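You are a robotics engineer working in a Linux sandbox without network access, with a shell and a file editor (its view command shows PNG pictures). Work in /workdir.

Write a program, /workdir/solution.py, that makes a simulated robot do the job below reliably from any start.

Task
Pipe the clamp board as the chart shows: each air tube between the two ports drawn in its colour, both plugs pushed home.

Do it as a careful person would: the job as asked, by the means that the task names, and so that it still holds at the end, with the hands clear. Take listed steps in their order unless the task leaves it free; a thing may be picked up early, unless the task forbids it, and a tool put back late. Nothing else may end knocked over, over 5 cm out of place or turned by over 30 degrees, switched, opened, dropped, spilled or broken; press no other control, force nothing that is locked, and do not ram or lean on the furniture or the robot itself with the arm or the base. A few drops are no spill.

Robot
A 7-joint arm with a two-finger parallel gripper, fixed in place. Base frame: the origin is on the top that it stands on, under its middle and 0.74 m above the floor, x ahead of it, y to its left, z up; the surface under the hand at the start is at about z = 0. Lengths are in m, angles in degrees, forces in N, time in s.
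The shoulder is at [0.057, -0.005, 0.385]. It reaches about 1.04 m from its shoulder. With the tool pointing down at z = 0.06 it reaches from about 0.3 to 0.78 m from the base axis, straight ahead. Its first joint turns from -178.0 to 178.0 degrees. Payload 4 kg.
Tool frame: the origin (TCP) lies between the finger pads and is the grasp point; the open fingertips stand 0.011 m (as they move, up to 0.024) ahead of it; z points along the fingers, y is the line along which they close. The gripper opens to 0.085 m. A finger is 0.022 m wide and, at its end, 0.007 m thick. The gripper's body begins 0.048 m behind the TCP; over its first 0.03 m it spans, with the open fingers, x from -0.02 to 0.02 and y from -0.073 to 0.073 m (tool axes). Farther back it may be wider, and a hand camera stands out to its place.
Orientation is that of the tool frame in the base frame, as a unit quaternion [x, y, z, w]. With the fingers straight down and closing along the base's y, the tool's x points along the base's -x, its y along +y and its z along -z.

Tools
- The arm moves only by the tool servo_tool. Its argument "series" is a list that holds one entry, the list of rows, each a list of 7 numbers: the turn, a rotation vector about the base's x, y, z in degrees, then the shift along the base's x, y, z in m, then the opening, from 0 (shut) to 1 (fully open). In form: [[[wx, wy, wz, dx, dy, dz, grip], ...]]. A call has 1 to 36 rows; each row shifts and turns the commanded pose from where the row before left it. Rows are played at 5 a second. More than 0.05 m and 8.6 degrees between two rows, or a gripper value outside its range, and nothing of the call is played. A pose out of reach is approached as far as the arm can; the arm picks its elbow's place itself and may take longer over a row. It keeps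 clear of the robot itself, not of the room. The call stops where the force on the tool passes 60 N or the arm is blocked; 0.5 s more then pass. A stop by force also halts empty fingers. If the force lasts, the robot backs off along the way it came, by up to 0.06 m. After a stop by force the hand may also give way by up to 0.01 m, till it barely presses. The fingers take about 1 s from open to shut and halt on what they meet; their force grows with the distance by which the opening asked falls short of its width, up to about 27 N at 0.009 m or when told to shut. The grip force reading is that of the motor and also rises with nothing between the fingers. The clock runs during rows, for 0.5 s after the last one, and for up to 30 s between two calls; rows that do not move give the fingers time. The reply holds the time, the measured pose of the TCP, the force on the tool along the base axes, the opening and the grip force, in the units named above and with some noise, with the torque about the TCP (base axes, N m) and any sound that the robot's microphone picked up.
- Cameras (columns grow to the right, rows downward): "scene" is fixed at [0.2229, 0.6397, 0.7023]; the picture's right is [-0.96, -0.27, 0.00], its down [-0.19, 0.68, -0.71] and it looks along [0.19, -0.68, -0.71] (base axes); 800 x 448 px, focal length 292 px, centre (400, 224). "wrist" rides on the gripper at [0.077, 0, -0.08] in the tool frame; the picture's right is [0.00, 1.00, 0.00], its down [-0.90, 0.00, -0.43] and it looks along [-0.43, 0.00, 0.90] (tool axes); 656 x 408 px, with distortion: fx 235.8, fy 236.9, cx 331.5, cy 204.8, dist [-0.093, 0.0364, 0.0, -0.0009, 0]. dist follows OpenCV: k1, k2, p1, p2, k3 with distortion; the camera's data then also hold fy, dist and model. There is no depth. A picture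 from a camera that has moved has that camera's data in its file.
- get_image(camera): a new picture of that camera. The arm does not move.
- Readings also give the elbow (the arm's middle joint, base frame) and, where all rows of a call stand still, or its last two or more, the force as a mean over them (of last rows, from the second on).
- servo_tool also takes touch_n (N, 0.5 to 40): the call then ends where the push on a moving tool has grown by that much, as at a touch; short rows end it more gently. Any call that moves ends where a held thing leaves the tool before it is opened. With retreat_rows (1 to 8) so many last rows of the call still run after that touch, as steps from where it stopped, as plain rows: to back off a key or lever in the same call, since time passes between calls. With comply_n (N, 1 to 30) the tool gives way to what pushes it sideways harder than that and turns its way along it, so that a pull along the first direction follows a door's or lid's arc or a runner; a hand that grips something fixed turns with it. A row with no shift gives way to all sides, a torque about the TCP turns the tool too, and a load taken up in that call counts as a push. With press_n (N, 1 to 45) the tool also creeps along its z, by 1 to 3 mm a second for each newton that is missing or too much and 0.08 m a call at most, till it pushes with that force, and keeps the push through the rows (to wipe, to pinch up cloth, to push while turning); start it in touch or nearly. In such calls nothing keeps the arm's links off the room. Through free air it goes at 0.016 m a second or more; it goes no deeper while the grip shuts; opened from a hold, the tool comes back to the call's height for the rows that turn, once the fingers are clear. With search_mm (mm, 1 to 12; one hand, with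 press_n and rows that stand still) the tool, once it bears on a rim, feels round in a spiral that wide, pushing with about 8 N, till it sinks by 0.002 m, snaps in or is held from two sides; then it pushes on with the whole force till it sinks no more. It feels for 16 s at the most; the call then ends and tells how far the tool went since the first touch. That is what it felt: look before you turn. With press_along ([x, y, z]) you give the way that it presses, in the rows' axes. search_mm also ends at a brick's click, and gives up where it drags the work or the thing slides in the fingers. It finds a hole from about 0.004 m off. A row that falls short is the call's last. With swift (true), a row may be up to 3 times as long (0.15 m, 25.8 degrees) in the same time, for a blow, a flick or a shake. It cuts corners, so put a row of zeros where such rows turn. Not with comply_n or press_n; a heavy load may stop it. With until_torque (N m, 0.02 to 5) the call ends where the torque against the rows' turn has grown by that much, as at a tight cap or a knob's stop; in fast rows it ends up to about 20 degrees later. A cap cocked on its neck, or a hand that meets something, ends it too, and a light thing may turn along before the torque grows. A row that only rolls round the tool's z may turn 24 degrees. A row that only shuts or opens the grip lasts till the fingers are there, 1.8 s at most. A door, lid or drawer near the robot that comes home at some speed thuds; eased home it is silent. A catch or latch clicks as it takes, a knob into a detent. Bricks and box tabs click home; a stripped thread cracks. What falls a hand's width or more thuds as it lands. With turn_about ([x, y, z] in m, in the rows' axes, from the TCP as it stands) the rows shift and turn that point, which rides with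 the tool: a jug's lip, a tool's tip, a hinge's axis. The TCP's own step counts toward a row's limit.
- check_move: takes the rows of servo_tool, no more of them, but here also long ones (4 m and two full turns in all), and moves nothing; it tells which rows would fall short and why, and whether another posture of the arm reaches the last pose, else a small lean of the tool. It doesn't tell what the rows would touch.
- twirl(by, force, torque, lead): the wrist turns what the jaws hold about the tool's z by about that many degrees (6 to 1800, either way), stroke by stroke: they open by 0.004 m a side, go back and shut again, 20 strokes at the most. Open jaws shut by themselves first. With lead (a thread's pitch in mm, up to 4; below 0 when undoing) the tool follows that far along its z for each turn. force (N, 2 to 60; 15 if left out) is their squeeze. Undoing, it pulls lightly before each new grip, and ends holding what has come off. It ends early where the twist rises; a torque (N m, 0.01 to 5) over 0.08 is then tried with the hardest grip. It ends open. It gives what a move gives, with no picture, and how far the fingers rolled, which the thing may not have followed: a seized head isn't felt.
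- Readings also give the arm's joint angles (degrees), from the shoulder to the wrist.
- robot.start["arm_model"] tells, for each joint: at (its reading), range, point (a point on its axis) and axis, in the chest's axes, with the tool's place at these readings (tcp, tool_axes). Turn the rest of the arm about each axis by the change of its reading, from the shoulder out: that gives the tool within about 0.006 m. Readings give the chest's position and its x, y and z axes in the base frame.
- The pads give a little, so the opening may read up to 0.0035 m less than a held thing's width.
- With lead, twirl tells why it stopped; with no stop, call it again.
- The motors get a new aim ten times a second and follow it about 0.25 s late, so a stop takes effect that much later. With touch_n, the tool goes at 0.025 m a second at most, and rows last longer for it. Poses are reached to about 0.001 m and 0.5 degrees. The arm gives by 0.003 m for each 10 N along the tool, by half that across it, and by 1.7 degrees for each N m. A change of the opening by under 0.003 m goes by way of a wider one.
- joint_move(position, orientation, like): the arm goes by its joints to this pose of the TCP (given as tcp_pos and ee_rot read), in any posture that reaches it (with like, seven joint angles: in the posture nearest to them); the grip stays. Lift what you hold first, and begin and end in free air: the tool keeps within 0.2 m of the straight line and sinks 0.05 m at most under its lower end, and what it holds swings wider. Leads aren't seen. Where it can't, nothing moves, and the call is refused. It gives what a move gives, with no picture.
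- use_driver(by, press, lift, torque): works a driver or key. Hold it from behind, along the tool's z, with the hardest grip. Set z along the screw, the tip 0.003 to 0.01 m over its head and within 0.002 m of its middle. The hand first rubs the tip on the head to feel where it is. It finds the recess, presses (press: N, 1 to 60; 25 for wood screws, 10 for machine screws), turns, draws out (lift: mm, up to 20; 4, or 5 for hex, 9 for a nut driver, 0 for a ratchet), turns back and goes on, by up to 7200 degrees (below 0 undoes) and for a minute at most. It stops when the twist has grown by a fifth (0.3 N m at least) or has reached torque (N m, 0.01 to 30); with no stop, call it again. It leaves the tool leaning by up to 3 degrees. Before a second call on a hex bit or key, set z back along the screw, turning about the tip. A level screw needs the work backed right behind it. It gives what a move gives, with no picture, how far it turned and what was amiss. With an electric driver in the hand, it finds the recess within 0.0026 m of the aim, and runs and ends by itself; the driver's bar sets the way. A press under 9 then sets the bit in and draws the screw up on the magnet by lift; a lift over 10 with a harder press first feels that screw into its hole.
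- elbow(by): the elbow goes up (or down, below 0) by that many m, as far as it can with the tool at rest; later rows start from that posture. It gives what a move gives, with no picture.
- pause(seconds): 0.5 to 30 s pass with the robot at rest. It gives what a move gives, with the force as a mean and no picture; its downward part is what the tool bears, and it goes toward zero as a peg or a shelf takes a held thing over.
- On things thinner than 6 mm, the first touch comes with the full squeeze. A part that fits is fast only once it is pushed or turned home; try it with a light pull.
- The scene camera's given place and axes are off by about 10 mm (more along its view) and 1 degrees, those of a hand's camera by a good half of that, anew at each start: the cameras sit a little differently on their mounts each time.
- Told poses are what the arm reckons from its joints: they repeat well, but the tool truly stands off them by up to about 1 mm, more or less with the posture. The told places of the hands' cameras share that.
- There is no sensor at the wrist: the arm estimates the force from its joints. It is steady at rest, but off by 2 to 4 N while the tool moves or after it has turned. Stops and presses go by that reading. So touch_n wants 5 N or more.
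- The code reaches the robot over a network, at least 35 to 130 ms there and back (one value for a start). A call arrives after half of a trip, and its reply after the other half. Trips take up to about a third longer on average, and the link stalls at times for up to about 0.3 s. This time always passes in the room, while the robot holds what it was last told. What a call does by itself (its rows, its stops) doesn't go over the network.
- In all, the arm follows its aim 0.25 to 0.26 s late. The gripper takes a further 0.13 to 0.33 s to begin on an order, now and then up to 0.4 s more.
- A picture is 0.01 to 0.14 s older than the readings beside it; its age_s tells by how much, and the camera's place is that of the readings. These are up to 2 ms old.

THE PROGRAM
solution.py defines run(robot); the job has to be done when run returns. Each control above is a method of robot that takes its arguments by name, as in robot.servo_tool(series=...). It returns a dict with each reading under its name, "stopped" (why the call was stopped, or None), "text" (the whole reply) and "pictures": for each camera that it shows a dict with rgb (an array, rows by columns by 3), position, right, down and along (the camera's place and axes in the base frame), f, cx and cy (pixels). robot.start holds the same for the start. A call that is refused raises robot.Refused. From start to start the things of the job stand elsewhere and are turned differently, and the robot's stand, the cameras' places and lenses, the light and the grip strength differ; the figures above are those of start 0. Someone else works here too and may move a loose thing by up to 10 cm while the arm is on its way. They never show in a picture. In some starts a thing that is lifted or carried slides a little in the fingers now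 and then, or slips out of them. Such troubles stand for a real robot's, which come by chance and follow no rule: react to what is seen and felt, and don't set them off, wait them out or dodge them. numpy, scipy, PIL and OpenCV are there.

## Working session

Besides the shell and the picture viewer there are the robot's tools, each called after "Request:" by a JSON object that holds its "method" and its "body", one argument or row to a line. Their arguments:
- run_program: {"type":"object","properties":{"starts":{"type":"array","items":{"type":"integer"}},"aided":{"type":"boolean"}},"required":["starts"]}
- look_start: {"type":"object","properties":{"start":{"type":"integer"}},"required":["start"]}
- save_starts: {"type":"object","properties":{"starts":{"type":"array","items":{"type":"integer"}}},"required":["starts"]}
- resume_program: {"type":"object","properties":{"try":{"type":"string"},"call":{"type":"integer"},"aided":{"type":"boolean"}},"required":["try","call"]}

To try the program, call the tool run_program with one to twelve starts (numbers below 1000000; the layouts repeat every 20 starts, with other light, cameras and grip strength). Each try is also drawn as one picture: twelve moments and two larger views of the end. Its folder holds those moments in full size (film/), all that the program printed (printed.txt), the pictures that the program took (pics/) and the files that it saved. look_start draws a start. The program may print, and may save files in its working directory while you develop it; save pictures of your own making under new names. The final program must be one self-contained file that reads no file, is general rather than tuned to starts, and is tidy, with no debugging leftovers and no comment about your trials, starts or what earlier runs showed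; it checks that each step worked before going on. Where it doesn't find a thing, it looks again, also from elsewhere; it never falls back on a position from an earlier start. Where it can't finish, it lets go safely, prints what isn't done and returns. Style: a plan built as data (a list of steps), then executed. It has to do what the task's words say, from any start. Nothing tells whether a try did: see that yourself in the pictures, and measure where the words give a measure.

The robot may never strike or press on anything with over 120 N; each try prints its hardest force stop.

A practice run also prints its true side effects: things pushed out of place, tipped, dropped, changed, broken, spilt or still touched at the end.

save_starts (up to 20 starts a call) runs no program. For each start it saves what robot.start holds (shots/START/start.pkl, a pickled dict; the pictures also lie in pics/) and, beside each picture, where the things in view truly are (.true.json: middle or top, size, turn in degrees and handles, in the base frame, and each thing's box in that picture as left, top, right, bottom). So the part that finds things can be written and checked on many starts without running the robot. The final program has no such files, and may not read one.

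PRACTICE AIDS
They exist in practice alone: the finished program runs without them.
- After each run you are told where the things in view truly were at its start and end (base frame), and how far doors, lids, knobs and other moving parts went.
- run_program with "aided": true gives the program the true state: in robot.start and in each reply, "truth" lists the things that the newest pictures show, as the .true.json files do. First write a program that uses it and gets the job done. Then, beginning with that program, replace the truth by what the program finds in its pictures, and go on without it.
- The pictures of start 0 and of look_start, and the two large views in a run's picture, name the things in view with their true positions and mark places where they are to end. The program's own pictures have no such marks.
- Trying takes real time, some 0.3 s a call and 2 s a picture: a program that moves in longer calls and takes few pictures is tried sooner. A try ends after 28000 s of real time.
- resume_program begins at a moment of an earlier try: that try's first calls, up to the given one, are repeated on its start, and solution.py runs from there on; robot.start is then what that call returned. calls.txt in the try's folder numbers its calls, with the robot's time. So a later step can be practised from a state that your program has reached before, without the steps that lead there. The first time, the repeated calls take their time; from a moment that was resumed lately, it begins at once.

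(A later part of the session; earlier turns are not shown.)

Request:
{"method": "run_program", "body": {
  "starts": [304,311,312,313,314,315,316,317,318,319]
}}

```text
start 304: the program ran to its end; ended at 951 s after 642 calls; force stops 0; side effects: none; picture: runs/039_start304/film.png
truly, at the start (base frame, m): green air tube middle [0.723, 0.426, 0.004]; green tube plug middle [0.91, 0.426, 0.005], turned -86.0 degrees; green tube plug middle [0.536, 0.434, 0.005], turned 84.0 degrees; red air tube middle [0.217, 0.437, 0.004]; red tube plug middle [0.404, 0.449, 0.005], turned -83.0 degrees; red tube plug middle [0.03, 0.434, 0.005], turned 85.0 degrees; orange air tube middle [0.73, 0.281, 0.004]; orange tube plug middle [0.906, 0.346, 0.005], turned -59.0 degrees; orange tube plug middle [0.552, 0.222, 0.005], turned 104.0 degrees; yellow air tube middle [0.266, 0.256, 0.004]; yellow tube plug middle [0.453, 0.241, 0.005], turned -90.0 degrees; yellow tube plug middle [0.081, 0.28, 0.005], turned 79.0 degrees; blue air tube middle [0.735, 0.233, 0.006]; blue tube plug middle [0.911, 0.179, 0.005], turned -99.0 degrees; blue tube plug middle [0.585, 0.337, 0.005], turned 49.0 degrees
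truly, at the end (base frame, m): green air tube middle [0.559, 0.338, 0.045]; green tube plug middle [0.59, 0.238, 0.05], turned -180.0 degrees; green tube plug middle [0.53, 0.238, 0.05], turned 180.0 degrees; red air tube middle [0.59, 0.326, 0.044]; red tube plug middle [0.69, 0.238, 0.05], turned 1.0 degrees; red tube plug middle [0.49, 0.238, 0.05], turned 178.0 degrees; orange air tube middle [0.335, 0.333, 0.047]; orange tube plug middle [0.41, 0.238, 0.05], turned -180.0 degrees; orange tube plug middle [0.26, 0.238, 0.05], turned -180.0 degrees; yellow air tube middle [0.68, 0.336, 0.04]; yellow tube plug middle [0.73, 0.238, 0.05], turned 11.0 degrees; yellow tube plug middle [0.63, 0.238, 0.05], turned 1.0 degrees; blue air tube middle [0.395, 0.336, 0.04]; blue tube plug middle [0.45, 0.238, 0.05], turned -174.0 degrees; blue tube plug middle [0.34, 0.238, 0.05], turned 179.0 degrees
All tubes are plugged in as the chart shows.

start 311: the program ran to its end; ended at 1079 s after 692 calls; force stops 0; side effects: none; picture: runs/039_start311/film.png
truly, at the start (base frame, m): green air tube middle [0.645, 0.426, 0.004]; green tube plug middle [0.832, 0.429, 0.005], turned -85.0 degrees; green tube plug middle [0.458, 0.431, 0.005], turned 85.0 degrees; red air tube middle [0.184, 0.312, 0.004]; red tube plug middle [0.361, 0.252, 0.005], turned -105.0 degrees; red tube plug middle [0.009, 0.379, 0.005], turned 63.0 degrees; orange air tube middle [0.698, 0.299, 0.004]; orange tube plug middle [0.882, 0.264, 0.005], turned -96.0 degrees; orange tube plug middle [0.516, 0.343, 0.005], turned 73.0 degrees; yellow air tube middle [0.298, 0.245, 0.004]; yellow tube plug middle [0.483, 0.218, 0.005], turned -94.0 degrees; yellow tube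 plug middle [0.114, 0.281, 0.005], turned 75.0 degrees; blue air tube middle [0.695, 0.256, 0.004]; blue tube plug middle [0.879, 0.223, 0.005], turned -97.0 degrees; blue tube plug middle [0.513, 0.298, 0.005], turned 75.0 degrees
truly, at the end (base frame, m): green air tube middle [0.559, 0.338, 0.048]; green tube plug middle [0.59, 0.238, 0.05], turned 180.0 degrees; green tube plug middle [0.53, 0.238, 0.05], turned -180.0 degrees; red air tube middle [0.589, 0.327, 0.046]; red tube plug middle [0.69, 0.238, 0.05], turned -179.0 degrees; red tube plug middle [0.49, 0.238, 0.05], turned 180.0 degrees; orange air tube middle [0.335, 0.333, 0.045]; orange tube plug middle [0.41, 0.238, 0.05], turned -172.0 degrees; orange tube plug middle [0.26, 0.238, 0.05], turned -179.0 degrees; yellow air tube middle [0.679, 0.336, 0.039]; yellow tube plug middle [0.73, 0.238, 0.05], turned 1.0 degrees; yellow tube plug middle [0.63, 0.238, 0.05], turned 0.0 degrees; blue air tube middle [0.394, 0.336, 0.043]; blue tube plug middle [0.45, 0.238, 0.05], turned 180.0 degrees; blue tube plug middle [0.34, 0.238, 0.05], turned -180.0 degrees
Plugging the red tube into port 9: the plug is not home.
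All tubes are plugged in as the chart shows.

start 312: the program ran to its end; ended at 996 s after 637 calls; force stops 0; side effects: none; picture: runs/039_start312/film.png
truly, at the start (base frame, m): green air tube middle [0.597, 0.445, 0.004]; green tube plug middle [0.784, 0.457, 0.005], turned -82.0 degrees; green tube plug middle [0.41, 0.44, 0.005], turned 88.0 degrees; red air tube middle [0.169, 0.286, 0.004]; red tube plug middle [0.353, 0.319, 0.005], turned -77.0 degrees; red tube plug middle [-0.017, 0.262, 0.005], turned 92.0 degrees; orange air tube middle [0.629, 0.254, 0.004]; orange tube plug middle [0.442, 0.241, 0.005], turned 91.0 degrees; yellow air tube middle [0.329, 0.342, 0.004]; yellow tube plug middle [0.515, 0.361, 0.005], turned -80.0 degrees; yellow tube plug middle [0.142, 0.331, 0.005], turned 90.0 degrees; blue air tube middle [0.743, 0.329, 0.004]; blue tube plug middle [0.926, 0.35, 0.005], turned 100.0 degrees; blue tube plug middle [0.559, 0.352, 0.005], turned -67.0 degrees
truly, at the end (base frame, m): green air tube middle [0.559, 0.338, 0.046]; green tube plug middle [0.59, 0.238, 0.05], turned -178.0 degrees; green tube plug middle [0.53, 0.238, 0.05], turned 179.0 degrees; red air tube middle [0.589, 0.327, 0.045]; red tube plug middle [0.69, 0.238, 0.05], turned -179.0 degrees; red tube plug middle [0.49, 0.238, 0.05], turned -178.0 degrees; orange air tube middle [0.335, 0.333, 0.048]; orange tube plug middle [0.41, 0.238, 0.05], turned 180.0 degrees; orange tube plug middle [0.26, 0.238, 0.05], turned 180.0 degrees; yellow air tube middle [0.68, 0.336, 0.041]; yellow tube plug middle [0.73, 0.238, 0.05], turned 57.0 degrees; yellow tube plug middle [0.63, 0.238, 0.05], turned 0.0 degrees; blue air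 tube middle [0.395, 0.336, 0.04]; blue tube plug middle [0.45, 0.238, 0.05], turned -176.0 degrees; blue tube plug middle [0.34, 0.238, 0.05], turned 178.0 degrees
Plugging the green tube into port 6: a move stopped: stopped in row 10: the held thing left the tool; the commanded pose is now the measured one.
All tubes are plugged in as the chart shows.

start 313: the program ran to its end; ended at 1112 s after 740 calls; force stops 0; side effects: none; picture: runs/039_start313/film.png
truly, at the start (base frame, m): green air tube middle [0.647, 0.429, 0.004]; green tube plug middle [0.461, 0.445, 0.005], turned 81.0 degrees; red air tube middle [0.183, 0.344, 0.004]; red tube plug middle [0.362, 0.397, 0.005], turned -71.0 degrees; red tube plug middle [0.001, 0.3, 0.005], turned 98.0 degrees; orange air tube middle [0.707, 0.247, 0.004]; orange tube plug middle [0.521, 0.266, 0.005], turned 80.0 degrees; yellow air tube middle [0.305, 0.317, 0.004]; yellow tube plug middle [0.485, 0.367, 0.005], turned -70.0 degrees; yellow tube plug middle [0.123, 0.275, 0.005], turned 99.0 degrees; blue air tube middle [0.65, 0.332, 0.004]; blue tube plug middle [0.463, 0.337, 0.005], turned 87.0 degrees
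truly, at the end (base frame, m): green air tube middle [0.559, 0.338, 0.046]; green tube plug middle [0.59, 0.238, 0.05], turned -180.0 degrees; green tube plug middle [0.53, 0.238, 0.05], turned 179.0 degrees; red air tube middle [0.59, 0.327, 0.044]; red tube plug middle [0.69, 0.238, 0.05], turned -180.0 degrees; red tube plug middle [0.49, 0.238, 0.05], turned 180.0 degrees; orange air tube middle [0.335, 0.333, 0.043]; orange tube plug middle [0.41, 0.238, 0.05], turned -179.0 degrees; orange tube plug middle [0.26, 0.238, 0.05], turned 180.0 degrees; yellow air tube middle [0.68, 0.335, 0.039]; yellow tube plug middle [0.73, 0.238, 0.05], turned 1.0 degrees; yellow tube plug middle [0.63, 0.238, 0.05], turned 0.0 degrees; blue air tube middle [0.395, 0.336, 0.04]; blue tube plug middle [0.45, 0.238, 0.05], turned -175.0 degrees; blue tube plug middle [0.34, 0.238, 0.05], turned 178.0 degrees
Plugging the red tube into port 9: a move stopped: stopped in row 9: the held thing left the tool; the commanded pose is now the measured one.
Plugging the red tube into port 9: the plug is not home.
Plugging the blue tube into port 4: a move stopped: stopped in row 9: the held thing left the tool; the commanded pose is now the measured one.
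All tubes are plugged in as the chart shows.

start 314: the program ran to its end; ended at 948 s after 591 calls; force stops 0; side effects: none; picture: runs/039_start314/film.png
truly, at the start (base frame, m): green air tube middle [0.629, 0.415, 0.004]; green tube plug middle [0.815, 0.392, 0.005], turned -93.0 degrees; green tube plug middle [0.445, 0.445, 0.005], turned 77.0 degrees; red air tube middle [0.252, 0.414, 0.004]; red tube plug middle [0.436, 0.383, 0.005], turned -97.0 degrees; red tube plug middle [0.069, 0.454, 0.005], turned 72.0 degrees; orange air tube middle [0.692, 0.301, 0.004]; orange tube plug middle [0.872, 0.252, 0.005], turned -101.0 degrees; orange tube plug middle [0.514, 0.358, 0.005], turned 69.0 degrees; yellow air tube middle [0.281, 0.229, 0.004]; yellow tube plug middle [0.468, 0.234, 0.005], turned -84.0 degrees; yellow tube plug middle [0.094, 0.232, 0.005], turned 85.0 degrees; blue air tube middle [0.729, 0.251, 0.004]; blue tube plug middle [0.91, 0.203, 0.005], turned -102.0 degrees; blue tube plug middle [0.551, 0.306, 0.005], turned 71.0 degrees
truly, at the end (base frame, m): green air tube middle [0.559, 0.338, 0.046]; green tube plug middle [0.59, 0.238, 0.05], turned 180.0 degrees; green tube plug middle [0.53, 0.238, 0.05], turned -180.0 degrees; red air tube middle [0.59, 0.326, 0.043]; red tube plug middle [0.69, 0.238, 0.05], turned -161.0 degrees; red tube plug middle [0.49, 0.238, 0.05], turned 179.0 degrees; orange air tube middle [0.335, 0.333, 0.043]; orange tube plug middle [0.41, 0.238, 0.05], turned -175.0 degrees; orange tube plug middle [0.26, 0.238, 0.05], turned -179.0 degrees; yellow air tube middle [0.68, 0.335, 0.039]; yellow tube plug middle [0.73, 0.238, 0.05], turned 0.0 degrees; yellow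 tube plug middle [0.63, 0.238, 0.05], turned 1.0 degrees; blue air tube middle [0.395, 0.335, 0.04]; blue tube plug middle [0.45, 0.238, 0.05], turned 2.0 degrees; blue tube plug middle [0.34, 0.238, 0.05], turned -1.0 degrees
All tubes are plugged in as the chart shows.

start 315: the program ran to its end; ended at 1225 s after 812 calls; force stops 0; side effects: none; picture: runs/039_start315/film.png
truly, at the start (base frame, m): green air tube middle [0.787, 0.335, 0.004]; green tube plug middle [0.968, 0.29, 0.005], turned 43.0 degrees; green tube plug middle [0.611, 0.397, 0.005], turned -80.0 degrees; red air tube middle [0.166, 0.385, 0.004]; red tube plug middle [0.348, 0.428, 0.005], turned -66.0 degrees; red tube plug middle [-0.018, 0.352, 0.005], turned 95.0 degrees; orange air tube middle [0.619, 0.328, 0.006]; orange tube plug middle [0.794, 0.39, 0.006], turned 132.0 degrees; orange tube plug middle [0.436, 0.298, 0.005], turned -84.0 degrees; yellow air tube middle [0.253, 0.376, 0.004]; yellow tube plug middle [0.437, 0.409, 0.005], turned -64.0 degrees; yellow tube plug middle [0.069, 0.34, 0.005], turned 101.0 degrees; blue air tube middle [0.719, 0.204, 0.004]; blue tube plug middle [0.866, 0.09, 0.005], turned -134.0 degrees; blue tube plug middle [0.553, 0.286, 0.005], turned 72.0 degrees
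truly, at the end (base frame, m): green air tube middle [0.558, 0.338, 0.045]; green tube plug middle [0.59, 0.238, 0.05], turned 180.0 degrees; green tube plug middle [0.53, 0.238, 0.05], turned 180.0 degrees; red air tube middle [0.59, 0.326, 0.043]; red tube plug middle [0.69, 0.238, 0.05], turned 1.0 degrees; red tube plug middle [0.49, 0.238, 0.05], turned -1.0 degrees; orange air tube middle [0.335, 0.333, 0.044]; orange tube plug middle [0.41, 0.238, 0.05], turned -179.0 degrees; orange tube plug middle [0.26, 0.238, 0.05], turned 180.0 degrees; yellow air tube middle [0.68, 0.336, 0.039]; yellow tube plug middle [0.73, 0.238, 0.05], turned 4.0 degrees; yellow tube plug middle [0.63, 0.238, 0.05], turned -1.0 degrees; blue air tube middle [0.397, 0.335, 0.042]; blue tube plug middle [0.45, 0.238, 0.05], turned 180.0 degrees; blue tube plug middle [0.34, 0.238, 0.05], turned 179.0 degrees
Plugging the yellow tube into port 8: the plug is not home.
Plugging the yellow tube into port 8: the plug is not home.
All tubes are plugged in as the chart shows.

start 316: the program ran to its end; ended at 944 s after 631 calls; force stops 0; side effects: none; picture: runs/039_start316/film.png
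truly, at the start (base frame, m): green air tube middle [0.685, 0.439, 0.004]; green tube plug middle [0.871, 0.422, 0.005], turned -91.0 degrees; green tube plug middle [0.5, 0.463, 0.005], turned 79.0 degrees; red air tube middle [0.251, 0.396, 0.004]; red tube plug middle [0.437, 0.372, 0.005], turned -94.0 degrees; red tube plug middle [0.067, 0.428, 0.005], turned 74.0 degrees; orange air tube middle [0.777, 0.326, 0.004]; orange tube plug middle [0.962, 0.301, 0.005], turned -93.0 degrees; orange tube plug middle [0.593, 0.359, 0.005], turned 76.0 degrees; yellow air tube middle [0.172, 0.232, 0.004]; yellow tube plug middle [0.359, 0.226, 0.005], turned -87.0 degrees; yellow tube plug middle [-0.014, 0.246, 0.005], turned 82.0 degrees; blue air tube middle [0.68, 0.221, 0.004]; blue tube plug middle [0.862, 0.178, 0.005], turned -100.0 degrees; blue tube plug middle [0.5, 0.271, 0.005], turned 72.0 degrees
truly, at the end (base frame, m): green air tube middle [0.558, 0.338, 0.045]; green tube plug middle [0.59, 0.238, 0.05], turned -180.0 degrees; green tube plug middle [0.53, 0.238, 0.05], turned 180.0 degrees; red air tube middle [0.59, 0.326, 0.043]; red tube plug middle [0.69, 0.238, 0.05], turned -180.0 degrees; red tube plug middle [0.49, 0.238, 0.05], turned 178.0 degrees; orange air tube middle [0.335, 0.333, 0.044]; orange tube plug middle [0.41, 0.238, 0.05], turned -178.0 degrees; orange tube plug middle [0.26, 0.238, 0.05], turned -180.0 degrees; yellow air tube middle [0.68, 0.335, 0.04]; yellow tube plug middle [0.73, 0.238, 0.05], turned 1.0 degrees; yellow tube plug middle [0.63, 0.238, 0.05], turned 1.0 degrees; blue air tube middle [0.395, 0.335, 0.042]; blue tube plug middle [0.45, 0.238, 0.05], turned 179.0 degrees; blue tube plug middle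 [0.34, 0.238, 0.05], turned -154.0 degrees
All tubes are plugged in as the chart shows.

start 317: the program ran to its end; ended at 1069 s after 695 calls; force stops 0; side effects: none; picture: runs/039_start317/film.png
truly, at the start (base frame, m): green air tube middle [0.796, 0.334, 0.006]; green tube plug middle [0.973, 0.283, 0.005], turned 68.0 degrees; green tube plug middle [0.641, 0.432, 0.005], turned 137.0 degrees; red air tube middle [0.357, 0.271, 0.004]; red tube plug middle [0.544, 0.264, 0.005], turned -89.0 degrees; red tube plug middle [0.171, 0.286, 0.005], turned 80.0 degrees; orange air tube middle [0.752, 0.351, 0.004]; orange tube plug middle [0.938, 0.351, 0.005], turned -92.0 degrees; orange tube plug middle [0.565, 0.356, 0.005], turned 75.0 degrees; yellow air tube middle [0.301, 0.205, 0.007]; yellow tube plug middle [0.479, 0.247, 0.005], turned 96.0 degrees; yellow tube plug middle [0.15, 0.109, 0.026], turned -43.0 degrees; blue air tube middle [0.707, 0.28, 0.004]; blue tube plug middle [0.89, 0.24, 0.005], turned -99.0 degrees; blue tube plug middle [0.526, 0.327, 0.005], turned 73.0 degrees
truly, at the end (base frame, m): green air tube middle [0.559, 0.338, 0.046]; green tube plug middle [0.59, 0.238, 0.05], turned 179.0 degrees; green tube plug middle [0.53, 0.238, 0.05], turned -180.0 degrees; red air tube middle [0.59, 0.326, 0.044]; red tube plug middle [0.69, 0.238, 0.05], turned 170.0 degrees; red tube plug middle [0.49, 0.238, 0.05], turned -2.0 degrees; orange air tube middle [0.335, 0.333, 0.047]; orange tube plug middle [0.41, 0.238, 0.05], turned -180.0 degrees; orange tube plug middle [0.26, 0.238, 0.05], turned 180.0 degrees; yellow air tube middle [0.681, 0.336, 0.04]; yellow tube plug middle [0.73,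 0.238, 0.05], turned -167.0 degrees; yellow tube plug middle [0.63, 0.238, 0.05], turned 176.0 degrees; blue air tube middle [0.395, 0.335, 0.04]; blue tube plug middle [0.45, 0.238, 0.05], turned 0.0 degrees; blue tube plug middle [0.34, 0.238, 0.05], turned -2.0 degrees
All tubes are plugged in as the chart shows.

start 318: the program ran to its end; ended at 868 s after 577 calls; force stops 0; side effects: none; picture: runs/039_start318/film.png
truly, at the start (base frame, m): green air tube middle [0.714, 0.449, 0.004]; green tube plug middle [0.9, 0.458, 0.005], turned -83.0 degrees; green tube plug middle [0.527, 0.448, 0.005], turned 86.0 degrees; red air tube middle [0.176, 0.34, 0.004]; red tube plug middle [0.362, 0.318, 0.005], turned -78.0 degrees; red tube plug middle [-0.007, 0.376, 0.005], turned -25.0 degrees; orange air tube middle [0.649, 0.263, 0.004]; orange tube plug middle [0.836, 0.26, 0.005], turned -86.0 degrees; orange tube plug middle [0.462, 0.274, 0.005], turned 83.0 degrees; yellow air tube middle [0.284, 0.357, 0.006]; yellow tube plug middle [0.461, 0.414, 0.005], turned 105.0 degrees; yellow tube plug middle [0.119, 0.271, 0.005], turned -55.0 degrees; blue air tube middle [0.644, 0.362, 0.004]; blue tube plug middle [0.829, 0.392, 0.005], turned -78.0 degrees; blue tube plug middle [0.458, 0.34, 0.005], turned 95.0 degrees
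truly, at the end (base frame, m): green air tube middle [0.561, 0.337, 0.046]; green tube plug middle [0.59, 0.238, 0.05], turned 108.0 degrees; green tube plug middle [0.53, 0.238, 0.05], turned -6.0 degrees; red air tube middle [0.59, 0.326, 0.044]; red tube plug middle [0.69, 0.238, 0.05], turned -180.0 degrees; red tube plug middle [0.49, 0.238, 0.05], turned 180.0 degrees; orange air tube middle [0.335, 0.333, 0.044]; orange tube plug middle [0.41, 0.238, 0.05], turned -179.0 degrees; orange tube plug middle [0.26, 0.238, 0.05], turned 180.0 degrees; yellow air tube middle [0.68, 0.335, 0.039]; yellow tube plug middle [0.73, 0.238, 0.05], turned 0.0 degrees; yellow tube plug middle [0.63, 0.238, 0.05], turned 1.0 degrees; blue air tube middle [0.395, 0.336, 0.041]; blue tube plug middle [0.45, 0.238, 0.05], turned -179.0 degrees; blue tube plug middle [0.34, 0.238, 0.05], turned 180.0 degrees
All tubes are plugged in as the chart shows.

start 319: the program ran to its end; ended at 884 s after 598 calls; force stops 0; side effects: none; picture: runs/039_start319/film.png
truly, at the start (base frame, m): green air tube middle [0.69, 0.442, 0.004]; green tube plug middle [0.877, 0.456, 0.005], turned -82.0 degrees; green tube plug middle [0.503, 0.437, 0.005], turned 88.0 degrees; red air tube middle [0.363, 0.308, 0.006]; red tube plug middle [0.536, 0.24, 0.005], turned 55.0 degrees; red tube plug middle [0.209, 0.41, 0.005], turned 140.0 degrees; orange air tube middle [0.716, 0.381, 0.004]; orange tube plug middle [0.902, 0.397, 0.005], turned -81.0 degrees; orange tube plug middle [0.529, 0.373, 0.005], turned 89.0 degrees; yellow air tube middle [0.204, 0.344, 0.004]; yellow tube plug middle [0.39, 0.334, 0.005], turned 7.0 degrees; yellow tube plug middle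 [0.018, 0.365, 0.005], turned 76.0 degrees; blue air tube middle [0.742, 0.275, 0.004]; blue tube plug middle [0.924, 0.236, 0.005], turned -99.0 degrees; blue tube plug middle [0.561, 0.323, 0.005], turned 73.0 degrees
truly, at the end (base frame, m): green air tube middle [0.561, 0.337, 0.048]; green tube plug middle [0.59, 0.238, 0.05], turned 36.0 degrees; green tube plug middle [0.53, 0.238, 0.05], turned 0.0 degrees; red air tube middle [0.59, 0.327, 0.045]; red tube plug middle [0.69, 0.238, 0.05], turned -180.0 degrees; red tube plug middle [0.49, 0.238, 0.05], turned -178.0 degrees; orange air tube middle [0.334, 0.333, 0.047]; orange tube plug middle [0.41, 0.238, 0.05], turned -180.0 degrees; orange tube plug middle [0.26, 0.238, 0.05], turned -179.0 degrees; yellow air tube middle [0.68, 0.336, 0.041]; yellow tube plug middle [0.73, 0.238, 0.05], turned 167.0 degrees; yellow tube plug middle [0.63, 0.238, 0.05], turned 0.0 degrees; blue air tube middle [0.394, 0.336, 0.045]; blue tube plug middle [0.45, 0.238, 0.05], turned 180.0 degrees; blue tube plug middle [0.34, 0.238, 0.05], turned -179.0 degrees
All tubes are plugged in as the chart shows.
```

View /workdir/runs/039_start315/film.png

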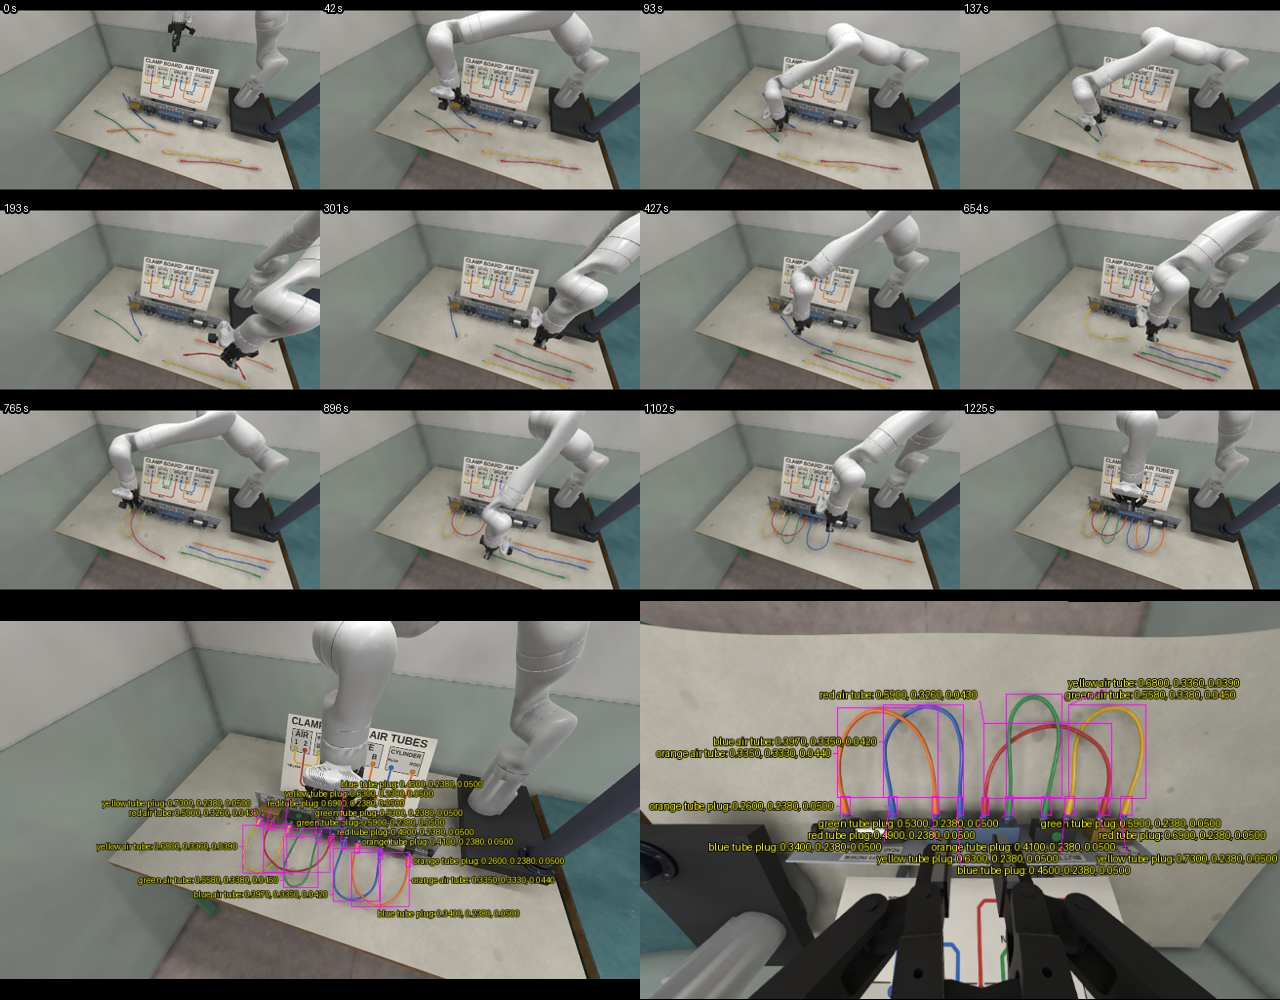

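```bash
cd /workdir && cmp solution.py final_v1.py && sed -n 1,620p solution.py
```

```text
"""Pipes the clamp board as its chart shows.

The hand camera finds the board, reads the chart and is calibrated on the
ports' bores.  The loose tubes are laid side by side, clear of each other, and
then plugged in one by one, from the far end of the board to the near one.
Each plug is looked at once it is in, and all of them again at the end.
Lengths are in m, angles in degrees, forces in N.
"""
import itertools
from collections import namedtuple

import cv2
import numpy as np
from scipy import ndimage
from scipy.optimize import least_squares
from scipy.sparse import csgraph
from scipy.spatial import cKDTree
from scipy.spatial.transform import Rotation

UP = np.array([0.0, 0.0, 1.0])
HUES = {"red": 0.5, "orange": 21.0, "yellow": 47.0, "green": 139.0, "blue": 222.0}

# The board's build, in its own axes: u runs along the ports from the first
# one, v points out of their faces, z is the height over the table.
PORT_SPACING = np.array([0.0, 0.08, 0.15, 0.19, 0.23, 0.27, 0.33, 0.37, 0.43, 0.47])
PORT_HEIGHT = 0.05
PLATE_ENDS, PLATE_FACE = (-0.09, 0.515), -0.05
BOARD_BOXES = [((-0.008, -0.020, 0.042), (0.478, 0.000, 0.058)),
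               ((-0.015, -0.050, 0.030), (0.495, -0.016, 0.075)),
               ((-0.075, -0.050, 0.036), (0.515, -0.022, 0.064)),
               ((PLATE_ENDS[0], -0.080, 0.000), (PLATE_ENDS[1], PLATE_FACE, 0.120))]

# A tube's build: a coloured sleeve and a bare stem at each end.
TUBE_LENGTH, TUBE_RADIUS = 0.394, 0.00325
SLEEVE_LENGTH, SLEEVE_RADIUS = 0.028, 0.005
STEM_LENGTH = 0.0125

# The robot's build.  The hand's boxes are in tool axes, with the fingers ajar.
STAND_BOXES = [((-0.20, -0.10, 0.0), (0.125, 0.225, 0.11)), ((-0.09, 0.15, 0.0), (-0.025, 0.215, 1.0))]
HAND_BOXES = [((-0.011, -0.019, 0.015), (0.011, 0.019, 0.022)),
              ((-0.012, -0.026, -0.018), (0.012, 0.026, 0.015)),
              ((-0.020, -0.044, -0.036), (0.020, 0.044, -0.018)),
              ((-0.020, -0.067, -0.090), (0.020, 0.067, -0.036)),
              ((-0.060, -0.047, -0.200), (0.115, 0.047, -0.078))]
HAND_POINTS = np.array([point for box in HAND_BOXES for point in itertools.product(*np.linspace(*box, 5).T)])
SHOULDER = np.array([0.06, 0.0, 0.385])
REACH = (0.275, 0.722)  # from the shoulder to the wrist
SWING = 93.0  # the wrist's greatest bearing; beyond it stands the post
HAND_LENGTH, FINGER_LENGTH = 0.31, 0.0238  # from the TCP back to the wrist and on to the shut fingertips
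AJAR = 0.26  # the opening that fits round one tube


class Trouble(Exception):
    """A step did not work out."""


def unit(vector):
    return vector / np.linalg.norm(vector, axis=-1, keepdims=True)


def heading(vector):
    return float(np.degrees(np.arctan2(vector[1], vector[0])))


def level(angle):
    """The level unit vector with that heading."""
    return np.array([np.cos(np.radians(angle)), np.sin(np.radians(angle)), 0.0])


def wrap(angle, centre=0.0):
    return (angle - centre + 180.0) % 360.0 - 180.0 + centre


def grid(origin, first_axis, firsts, second_axis, seconds):
    """Points on a plane: columns go along the first axis, rows along the second."""
    return origin + firsts[None, :, None] * first_axis + seconds[:, None, None] * second_axis


# ---------------------------------------------------------------- pictures

class Camera:
    """The hand camera, with its colour cast and the error of its mount."""

    def __init__(self, robot):
        self.robot = robot
        self.mount = np.zeros(6)
        self.gains = np.ones(3, np.float32)

    def look(self):
        return View(self.robot.get_image(camera="wrist")["pictures"]["wrist"], self)

    def balance(self, view, table_points):
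        """Takes the colour of the bare table for grey."""
        colours = view.sample(view.raw, table_points).reshape(-1, 3)
        grey = np.median(colours[colours.min(axis=1) > 50], axis=0)
        self.gains = (grey.mean() / grey).astype(np.float32)
        view.develop()


class View:
    """One picture of the hand camera and where it was taken from."""

    def __init__(self, picture, camera):
        self.camera = camera
        self.raw = np.asarray(picture["rgb"], np.float32)
        self.told_place = np.array(picture["position"], float)
        self.told_axes = np.array([picture["right"], picture["down"], picture["along"]], float).T
        self.focal = np.array([picture["f"], picture.get("fy", picture["f"])], float)
        self.centre = np.array([picture["cx"], picture["cy"]], float)
        self.dist = np.array(picture.get("dist", np.zeros(5)), float)
        self.develop()

    def develop(self):
        """Works out how strongly each pixel shows each tube's colour, from 0 to about 0.6."""
        self.rgb = self.raw * self.camera.gains
        r, g, b = cv2.split(cv2.GaussianBlur(self.rgb, (0, 0), 0.6))
        warm, cool = r - (g + b) / 2, 0.866 * (g - b)
        self.saturation = np.hypot(warm, cool) / np.maximum(np.maximum(r, g), np.maximum(b, 60))
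        hue = np.degrees(np.arctan2(cool, warm))
        offs = [np.abs(wrap(hue - own)) for own in HUES.values()]
        least = np.minimum(np.minimum.reduce(offs), 20)
        self.tints = {colour: self.saturation * (off <= least) for colour, off in zip(HUES, offs)}

    def pose(self):
        mount = self.camera.mount
        return (self.told_place + self.told_axes @ mount[:3],
                self.told_axes @ Rotation.from_rotvec(mount[3:]).as_matrix())

    def project(self, points):
        place, axes = self.pose()
        seen = (points - place) @ axes
        depth = np.maximum(seen[..., 2], 1e-3)
        x, y = np.clip(seen[..., 0] / depth, -3, 3), np.clip(seen[..., 1] / depth, -3, 3)
        k1, k2, p1, p2, k3 = self.dist
        rr = x * x + y * y
        gain = 1 + rr * (k1 + rr * (k2 + rr * k3))
        bent = np.stack([x * gain + 2 * p1 * x * y + p2 * (rr + 2 * x * x),
                         y * gain + p1 * (rr + 2 * y * y) + 2 * p2 * x * y], axis=-1)
        return self.centre + self.focal * bent

    def rays(self, pixels):
        bent = (np.asarray(pixels, float).reshape(-1, 1, 2) - self.centre) / self.focal
        flat = cv2.undistortPointsIter(bent, np.eye(3), self.dist, None, None,
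                                       (cv2.TERM_CRITERIA_COUNT, 20, 0))[:, 0]
        return unit(np.c_[flat, np.ones(len(flat))]) @ self.pose()[1].T

    def shows(self, points, margin=0):
        pixels = self.project(points)
        size = np.array(self.saturation.shape[::-1])
        return np.all((pixels > margin) & (pixels < size - 1 - margin), axis=-1)

    def sample(self, image, points):
        """The image's values where the points fall; zero outside it."""
        pixels = self.project(points).astype(np.float32)
        if pixels.ndim == 2:
            return cv2.remap(image, pixels[None], None, cv2.INTER_LINEAR)[0]
        return cv2.remap(image, pixels, None, cv2.INTER_LINEAR)


# ---------------------------------------------------------------- the board

class Board:
    """Where the row of ports stands."""

    def __init__(self, origin, angle):
        self.origin, self.angle = np.array(origin, float), angle
        self.table_depth, self.table_start = 0.3, -0.45
        self.along, self.out = level(angle), level(angle + 90)
        self.axes = np.array([self.along, self.out, UP]).T
        self.ports = np.array([self.at(u, 0, PORT_HEIGHT) for u in PORT_SPACING])

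    def at(self, u, v, z):
        return self.origin + self.axes @ [u, v, z]

    def local(self, points):
        return (points - self.origin) @ self.axes


def find_board(view):
    """Looks for ten blue collars in a row that are spaced as the ports are."""
    cell = 0.002
    steps = np.arange(-0.7, 0.7, cell)
    corner = np.array([*view.told_place[:2], PORT_HEIGHT])
    plane = grid(corner, level(0), steps, level(90), steps)
    blue = view.sample(view.tints["blue"], plane)
    spots = cv2.GaussianBlur(blue, (0, 0), 1.5) - cv2.GaussianBlur(blue, (0, 0), 5)
    near = ndimage.maximum_filter(spots, 3)
    peaks = np.argwhere((spots == ndimage.maximum_filter(spots, 7)) & (spots > 0.03))
    shares = PORT_SPACING / PORT_SPACING[-1]
    between = (shares[1:] + shares[:-1]) / 2
    best, best_score = None, 0.03
    for first, last in itertools.permutations(peaks, 2):
        if abs(np.hypot(*(last - first)) * cell / PORT_SPACING[-1] - 1) > 0.07:
            continue
        on = near[tuple(np.rint(first + shares[:, None] * (last - first)).astype(int).T)]
        off = spots[tuple(np.rint(first + between[:, None] * (last - first)).astype(int).T)]
        score = np.sort(on)[:4].mean() - max(off.mean(), 0)
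        if score > best_score:
            best, best_score = (plane[tuple(first)], plane[tuple(last)]), score
    if best is None:
        return None
    along = unit(best[1] - best[0])
    return Board((best[0] + best[1] - PORT_SPACING[-1] * along) / 2 - PORT_HEIGHT * UP, heading(along))


def find_bores(view, board, reach):
    """Finds the dark bores in their blue collars, as (port number, pixel)."""
    cell = 0.0003
    ring = np.hypot(*np.mgrid[-20:21, -20:21]) * cell
    collar, bore = (ring > 0.0042) & (ring < 0.0055), (ring > 0.002) & (ring < 0.0038)
    kernel = collar / collar.sum() - bore / bore.sum()
    steps = np.arange(-reach - 0.006, reach + 0.006, cell)
    offsets = grid(np.zeros(3), board.along, steps, UP, steps)
    blue = view.rgb[..., 2] - 0.5 * view.rgb[..., 0]
    scores = {}
    for number, port in enumerate(board.ports):
        sight = view.pose()[0] - port
        if np.linalg.norm(sight) < 0.26 and unit(sight) @ board.out > 0.45 and view.shows(port, 15):
            score = cv2.filter2D(view.sample(blue, port + offsets), -1, kernel)
            scores[number] = score * (np.linalg.norm(offsets, axis=-1) < reach)
    if not scores:
        return []
    total = sum(ndimage.maximum_filter(np.maximum(score, 0) ** 2, 7) for score in scores.values())
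    total = cv2.GaussianBlur(total, (0, 0), 3)
    common = offsets[np.unravel_index(total.argmax(), total.shape)]
    found = []
    for number, score in scores.items():
        score = score * (np.linalg.norm(offsets - common, axis=-1) < 0.004)
        if score.max() > 15:
            offset = offsets[np.unravel_index(score.argmax(), score.shape)]
            found.append((number, view.project(board.ports[number] + offset)))
    return found


def calibrate(camera, views, board):
    """Fits the camera's mount and the board's pose to the bores in the views."""
    def errors(guess):
        camera.mount = guess[:6]
        ports = Board(guess[6:9], np.degrees(guess[9])).ports
        misses = [view.project(ports[number]) - pixel for view, number, pixel in sightings]
        return np.concatenate(misses + [guess[:3] * 40, guess[3:6] * 20])

    guess = np.r_[camera.mount, board.origin, np.radians(board.angle)]
    for reach in (0.022, 0.008, 0.003):
        sightings = [(view, *bore) for view in views for bore in find_bores(view, board, reach)]
        fit = least_squares(errors, guess, loss="soft_l1", f_scale=0.3, x_scale=0.005)
        guess = fit.x
        camera.mount = guess[:6]
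        board = Board(guess[6:9], np.degrees(guess[9]))
    good = np.sum(np.linalg.norm(fit.fun[:-6].reshape(-1, 2), axis=1) < 0.8)
    if good < 16:
        camera.mount = np.zeros(6)
        raise Trouble("the ports' bores were not seen clearly")
    return board


def read_chart(view, board):
    """Reads the row of coloured dots on the chart, as {colour: its two port numbers}."""
    cell = 0.001
    slope = unit(0.2 * UP - 0.13 * board.out)
    sheet = grid(board.at(0, -0.08, 0.116), board.along, np.arange(0.015, 0.425, cell),
                 slope, np.arange(0, 0.25, cell))
    dots = []
    for colour in HUES:
        tint = cv2.GaussianBlur(view.sample(view.tints[colour], sheet), (0, 0), 3.5)
        for _ in range(2):
            row, column = np.unravel_index(tint.argmax(), tint.shape)
            dots.append((column * cell, row * cell, colour))
            cv2.circle(tint, (int(column), int(row)), 18, 0, -1)
    dots.sort()
    places = np.array([dot[:2] for dot in dots])
    line = np.polyfit(PORT_SPACING, places, 1)
    if np.abs(np.outer(PORT_SPACING, line[0]) + line[1] - places).max() > 0.008:
        return None
    return {colour: [n for n, dot in enumerate(dots) if dot[2] == colour] for colour in HUES}


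def table_edge(view, start, way, width):
    """How far the table reaches in that way, along a strip of that width."""
    outs = np.arange(0.1, 0.4, 0.002)
    strip = grid(start, np.cross(way, UP), np.arange(-width / 2, width / 2, 0.005), way, outs)
    bare = ndimage.median_filter(view.sample(view.rgb, strip), (21, 1, 1))
    shade = np.log(np.median(bare, axis=1) + 5)
    change = np.linalg.norm(shade[4:] - shade[:-4], axis=1)
    edges = np.flatnonzero((change > 0.15) & (change == ndimage.maximum_filter(change, 7)))
    return outs[edges[0] + 2] if len(edges) else outs[-1]


# ---------------------------------------------------------------- tubes

class Tube:
    """A tube's middle line, as if it lay on the table, from its near end to its far end."""

    STEP = 0.004

    def __init__(self, colour, points, view):
        self.colour, self.points, self.view = colour, points, view
        self.length = self.STEP * (len(points) - 1)
        self.tangents = unit(ndimage.gaussian_filter1d(np.gradient(points, axis=0), 2.5, axis=0))
        stem = np.arange(1, 4)[:, None] * self.STEP
        self.outline = np.vstack([points[0] - stem * self.tangents[2], points,
                                  points[-1] + stem * self.tangents[-3]])

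    def plugs(self):
        return [Plug(end, unit(end - inner)) for end, inner in (self.points[[0, 7]], self.points[[-1, -8]])]

    def distance(self, points):
        return cKDTree(self.outline[:, :2]).query(points[..., :2])[0]

    def hidden_by(self, other):
        """The length over which the other tube's colour shows on this one's line."""
        line = respace(self.outline, 0.001)
        shown = self.view.sample(self.view.tints[other.colour], line) > 0.2
        return 0.001 * np.sum(shown & (other.distance(line) < 0.008))

    def lies_under(self, other):
        return self.hidden_by(other) > other.hidden_by(self) + 0.0015


def respace(points, step):
    run = np.r_[0, np.cumsum(np.linalg.norm(np.diff(points, axis=0), axis=1))]
    marks = np.linspace(0, run[-1], max(2, round(run[-1] / step) + 1))
    return np.array([np.interp(marks, run, column) for column in points.T]).T


def trace(points):
    """The longest smooth line through a cloud of points, bridging short gaps."""
    member = np.unique(np.rint(points / 0.004), axis=0, return_inverse=True)[1].ravel()
    weight = np.bincount(member)
    nodes = np.array([np.bincount(member, column) for column in points.T]).T / weight[:, None]
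    tree = cKDTree(nodes)
    links = tree.sparse_distance_matrix(tree, 0.07).tocsr()
    links.data *= 1 + links.data / 0.03
    group = csgraph.connected_components(links)[1]
    start = np.flatnonzero(group == np.bincount(group, weight).argmax())[0]
    for _ in range(2):
        way, before = csgraph.dijkstra(links, indices=start, return_predecessors=True)
        start = np.where(np.isfinite(way), way, -1).argmax()
    chain = [start]
    while before[chain[-1]] >= 0:
        chain.append(before[chain[-1]])
    line = respace(nodes[chain], Tube.STEP)
    if len(line) < 15:
        return None
    around = cKDTree(points).query_ball_point(line, 0.009)
    middle = np.array([points[near].mean(axis=0) for near in around if len(near) > 8])
    if len(middle) < 12:
        return None
    middle = ndimage.gaussian_filter1d(respace(middle[1:-1], Tube.STEP), 1.2, axis=0, mode="nearest")
    ends = []
    for last, inner in ((middle[0], middle[min(5, len(middle) - 1)]), (middle[-1], middle[-6:][0])):
        way = unit(last - inner)
        near = points[np.linalg.norm(points - last, axis=1) < 0.02]
        ends.append(last + way * np.max((near - last) @ way, initial=1e-4))
    return respace(np.vstack([ends[0], middle, ends[1]]), Tube.STEP)


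def find_colours(view, board, colours, height):
    """For each colour, the places at that height in front of the board where the view shows it."""
    cell = 0.0015
    plane = grid(board.at(0, 0, height), board.along, np.arange(board.table_start + 0.01, 0.85, cell),
                 board.out, np.arange(PLATE_FACE, board.table_depth - 0.002, cell))
    eye = view.pose()[0]
    sight = board.local(plane + (eye - plane) * (0.042 - height) / (eye[2] - height))
    behind_ports = (sight[..., 1] < 0.004) & (sight[..., 0] > -0.04) & (sight[..., 0] < 0.56)
    plain = ndimage.grey_opening(view.sample(view.saturation, plane), 21) < 0.15
    found = {}
    for colour in colours:
        mask = (view.sample(view.tints[colour], plane) > 0.24) & plain & ~behind_ports
        patches = ndimage.label(mask)[0]
        found[colour] = plane[mask & (np.bincount(patches.ravel())[patches] > 30)]
    return found


def find_tubes(view, board, colours):
    """Traces the tubes that the view shows in front of the board."""
    tubes = {}
    for colour, points in find_colours(view, board, colours, 0.004).items():
        line = trace(points) if len(points) else None
        if line is not None and len(line) > 12:
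            tubes[colour] = Tube(colour, line[::1 if (line[-1] - line[0]) @ board.along > 0 else -1], view)
    return tubes


# ---------------------------------------------------------------- plugs

class Plug(namedtuple("Plug", "front way")):
    """The middle of a sleeve's front face and the way that its stem points."""

    def behind(self, length):
        return self.front - np.multiply.outer(length, self.way)

    def changed(self, change):
        """Shifted along itself, sideways and upward, then swung sideways and upward."""
        side = unit(np.cross(UP, self.way))
        axes = np.array([self.way, side, np.cross(self.way, side)])
        return Plug(self.front + change[:3] @ axes, unit(self.way + change[3:5] @ axes[1:]))

    def pass_by(self, eye, rays):
        """For each sight line: by how much it misses the plug, and how far behind its front."""
        start = eye - self.front
        back, slope = -start @ self.way, -rays @ self.way
        across, drift = start + back * self.way, rays + slope[:, None] * self.way
        nearest = -drift @ across / np.maximum(np.sum(drift ** 2, axis=1), 1e-6)
        depth = nearest[:, None] + np.linspace(-0.006, 0.006, 13)
        behind = back + depth * slope[:, None]
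        radius = np.interp(behind, [SLEEVE_LENGTH, SLEEVE_LENGTH + 0.004], [SLEEVE_RADIUS, TUBE_RADIUS])
        aside = np.linalg.norm(across + depth[..., None] * drift[:, None], axis=-1)
        return np.maximum(aside - radius, -behind).min(axis=1), behind[:, 6]


class Silhouette:
    """The pixels of one view round a plug, and which of them have its colour."""

    def __init__(self, view, colour, plug, ahead=0.007):
        ends = view.project(plug.behind(np.array([-0.01, 0.05])))
        height, width = view.saturation.shape
        low = np.clip(ends.min(axis=0) - 22, 0, [width - 2, height - 2]).astype(int)
        high = np.clip(ends.max(axis=0) + 22, low + 1, [width, height]).astype(int)
        pixels = np.mgrid[low[0]:high[0], low[1]:high[1]].reshape(2, -1).T
        self.eye, rays = view.pose()[0], view.rays(pixels)
        miss, behind = plug.pass_by(self.eye, rays)
        own = ndimage.grey_closing(view.tints[colour], 4)[pixels[:, 1], pixels[:, 0]]
        foreign = ndimage.grey_opening(view.saturation - view.tints[colour], 3) > 0.25
        foreign = ndimage.binary_dilation(foreign)[pixels[:, 1], pixels[:, 0]]
        keep = (miss < 0.005) & (behind > -ahead) & (behind < 0.043) & ~foreign
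        full = max(np.percentile(own[keep], 80), 0.35) if keep.any() else 1.0
        self.rays, self.filled = rays[keep], np.clip((own[keep] / full - 0.25) / 0.5, 0, 1)

    def errors(self, plug, blur, swell=0.0):
        miss = plug.pass_by(self.eye, self.rays)[0]
        return 0.5 - 0.5 * np.tanh((miss - swell) / blur) - self.filled


def fit_plug(views, colour, plug, stiffness=(100, 100, 300, 2, 10), ahead=0.007):
    """Fits a plug to its outlines in the views; also gives the worst view's share of wrong pixels."""
    for blur in (0.0012, 0.0005):
        outlines = [Silhouette(view, colour, plug, ahead) for view in views]

        def errors(change):
            return np.concatenate([outline.errors(plug.changed(change), blur, change[5]) for outline in outlines]
                                  + [change * [*stiffness, 3000]])

        change = least_squares(errors, np.zeros(6), x_scale=[1e-3, 1e-3, 1e-3, 0.05, 0.05, 1e-3],
                               ftol=1e-3, max_nfev=15).x
        plug = plug.changed(change)
    swell = np.clip(change[5], -0.0007, 0.0007)
    return plug, max(np.mean(np.abs(outline.errors(plug, blur, swell)) > 0.6) if len(outline.rays) > 100 else 1.0
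                     for outline in outlines)


def raise_plug(views, colour, plug):
    """Slides a plug along the first view's sight lines to where the other views see it too."""
    eye = views[0].pose()[0]
    front, rear = plug.behind(np.array([0.0, 0.03]))
    spots = np.r_[np.arange(0.002, 0.04, 0.004), -0.006, -0.01]
    weights = np.where(spots > 0, 1.0, -1.0)
    tints = [cv2.GaussianBlur(view.tints[colour], (0, 0), 2) for view in views]
    options = []
    for rise, tilt in itertools.product(np.arange(0, 0.06, 0.002), np.arange(-0.009, 0.016, 0.003)):
        ends = [end + (eye - end) * lift / (eye - end)[2] for end, lift in ((front, rise), (rear, rise + tilt))]
        options.append(Plug(ends[0], unit(ends[0] - ends[1])))
    lines = np.array([option.behind(spots) for option in options])
    return options[np.argmax(sum(view.sample(tint, lines) @ weights for view, tint in zip(views, tints)))]


# ---------------------------------------------------------------- the arm

class Pose(namedtuple("Pose", "place turn pitch", defaults=[0.0])):
    """The hand, fingers down.  turn is the heading of its camera side; pitch raises that side."""

    @property
    def axes(self):
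        upright = np.array([level(self.turn), level(self.turn - 90), -UP]).T
        return upright @ Rotation.from_euler("y", self.pitch, degrees=True).as_matrix()

    @property
    def stretch(self):
        """The vector from the arm's shoulder to its wrist."""
        return self.place - HAND_LENGTH * self.axes[:, 2] - SHOULDER

    def shifted(self, shift):
        return self._replace(place=self.place + shift)

    def at_height(self, height):
        return self._replace(place=np.array([*self.place[:2], height]))

    def by(self, point):
        """The pose that brings this point of the hand, instead of the TCP, to the place."""
        return self.shifted(-self.axes @ point)

    def steps_to(self, goal, count):
        return [Pose(*(old + (new - old) * (n + 1) / count for old, new in zip(self, goal))) for n in range(count)]


class Arm:
    """Moves the hand through poses and keeps the newest readings."""

    def __init__(self, robot):
        self.robot = robot
        self.grip = 1.0
        self.note(robot.start)

    def note(self, reply):
        place = np.array(reply["tcp_pos"], float)
        self.axes = Rotation.from_quat(reply["ee_rot"]).as_matrix()
        wound = heading(place - SHOULDER) + reply["joint angles"][6]
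        self.pose = Pose(place, wrap(heading(self.axes[:, 1]) + 90, wound), np.degrees(np.arcsin(self.axes[2, 0])))
        self.gap, self.joints = reply["finger_gap"], reply["joint angles"]

    def order(self, control, **arguments):
        try:
            reply = control(**arguments)
        except self.robot.Refused as refusal:
            raise Trouble(f"a move was refused: {refusal}")
        self.note(reply)
        return reply

    def play(self, rows, **feel):
        """Plays rows.  A stop is trouble, unless the hand is feeling its way."""
        for first in range(0, len(rows), 36):
            series = [[[float(x) for x in (*row, self.grip)] for row in rows[first:first + 36]]]
            reply = self.order(self.robot.servo_tool, series=series, **feel)
            if reply["stopped"] and not feel:
                raise Trouble(f"a move stopped: {reply['stopped']}")
            if reply["stopped"]:
                break
        return reply

    def move(self, *poses, step=0.04, wait=0, touch=None):
        rows, last, axes = [], self.pose, self.axes
        for goal in poses:
            shift, turn, pitch = (new - old for new, old in zip(goal, last))
            count = int(max(1, np.ceil(np.linalg.norm(shift) / step), np.ceil(np.hypot(turn, pitch) / 7)))
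            for pose in last.steps_to(goal, count):
                swing = Rotation.from_matrix(pose.axes @ axes.T).as_rotvec(degrees=True)
                rows.append([*swing * 8.5 / max(np.linalg.norm(swing), 8.5), *shift / count])
                axes = pose.axes
            last = goal
        reply = self.play(rows + [[0] * 6] * wait, **({"touch_n": touch} if touch else {}))
        if not touch and np.linalg.norm(self.pose.place - last.place) > 0.025:
            raise Trouble("the arm fell short")
        return reply

    def settle(self, pose):
        """Takes out what is left of the way to a pose."""
        for _ in range(3):
            if np.linalg.norm(self.pose.place - pose.place) > 0.0006:
                self.move(pose, wait=1)
        if np.linalg.norm(self.pose.place - pose.place) > 0.003:
            raise Trouble("the hand does not get to its place")

    def push(self, pose, force):
        """Pushes what is held toward a pose with about that force at most, and eases off; gives what was heard."""
        reply = self.move(pose, step=0.003, touch=force)
        if not self.holds_something():
            raise Trouble("the fingers are empty")
        if not reply["stopped"]:
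            self.play([[0, 0, 0, *(self.pose.place - pose.place) * 0.3]] * 3)
        return str(reply.get("heard"))

    def set_grip(self, grip):
        self.grip = grip
        self.play([[0] * 6] * 3)

    def holds_something(self):
        return self.grip == 0 and self.gap > 0.002

    def swing_to(self, pose):
        """Goes to a pose in free air with the elbow upright, away from the chart and the post."""
        bearing = heading(pose.stretch)
        try:
            self.order(self.robot.joint_move, position=pose.place.tolist(),
                       orientation=Rotation.from_matrix(pose.axes).as_quat().tolist(),
                       like=[bearing, 30.0, 0.0, 85.0, 0.0, 70.0, float(pose.turn - bearing)])
        except Trouble as trouble:
            print(f"Keeping the arm's posture: {trouble}.")
        self.move(pose, wait=1)

    def raise_elbow(self):
        """Brings the elbow upright again; turning the hand makes it lean."""
        lean = np.inf
        while 12 < abs(self.joints[2]) < lean - 3:
            lean = abs(self.joints[2])
            self.order(self.robot.elbow, by=0.2)


def room_for(pose, board):
    """How far the hand stays from the board and the robot's stand; below zero where it is out of reach."""
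    stretch = pose.stretch
    if np.linalg.norm(stretch[:2]) < REACH[0] or np.linalg.norm(stretch) > REACH[1] or heading(stretch) > SWING:
        return -1.0
    hand = pose.place + HAND_POINTS @ pose.axes.T
    return min(np.linalg.norm(points - np.clip(points, low, high), axis=1).min()
               for points, boxes in ((board.local(hand), BOARD_BOXES), (hand, STAND_BOXES)) for low, high in boxes)


def finger_room(pose, points):
    """How far the hand stays from these points as it comes down to the pose."""
    seen = (points - pose.place) @ pose.axes
    gaps = [(seen - np.clip(seen, low, high))[seen[:, 2] < high[2] + 0.002, :2] for low, high in HAND_BOXES]
    return np.linalg.norm(np.vstack(gaps), axis=1).min(initial=1)


# ---------------------------------------------------------------- looking and gripping

class Bench:
    """The robot at its table, and what it has learnt about the things on it."""

    def __init__(self, robot):
        self.arm, self.camera = Arm(robot), Camera(robot)
        self.board = None
        self.chart = {}  # colour: its two port numbers
        self.gaps = {}  # port number: how far its plug still stands out
        self.tubes = {}  # colour: a tube with a free end, as last seen
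        self.loops = np.empty((0, 3))  # points of the tubes that are plugged in

    def facing_board(self, u, v, z, turn=0.0, pitch=0.0):
        return Pose(self.board.at(u, v, z), self.board.angle + 90 + turn, pitch)
```

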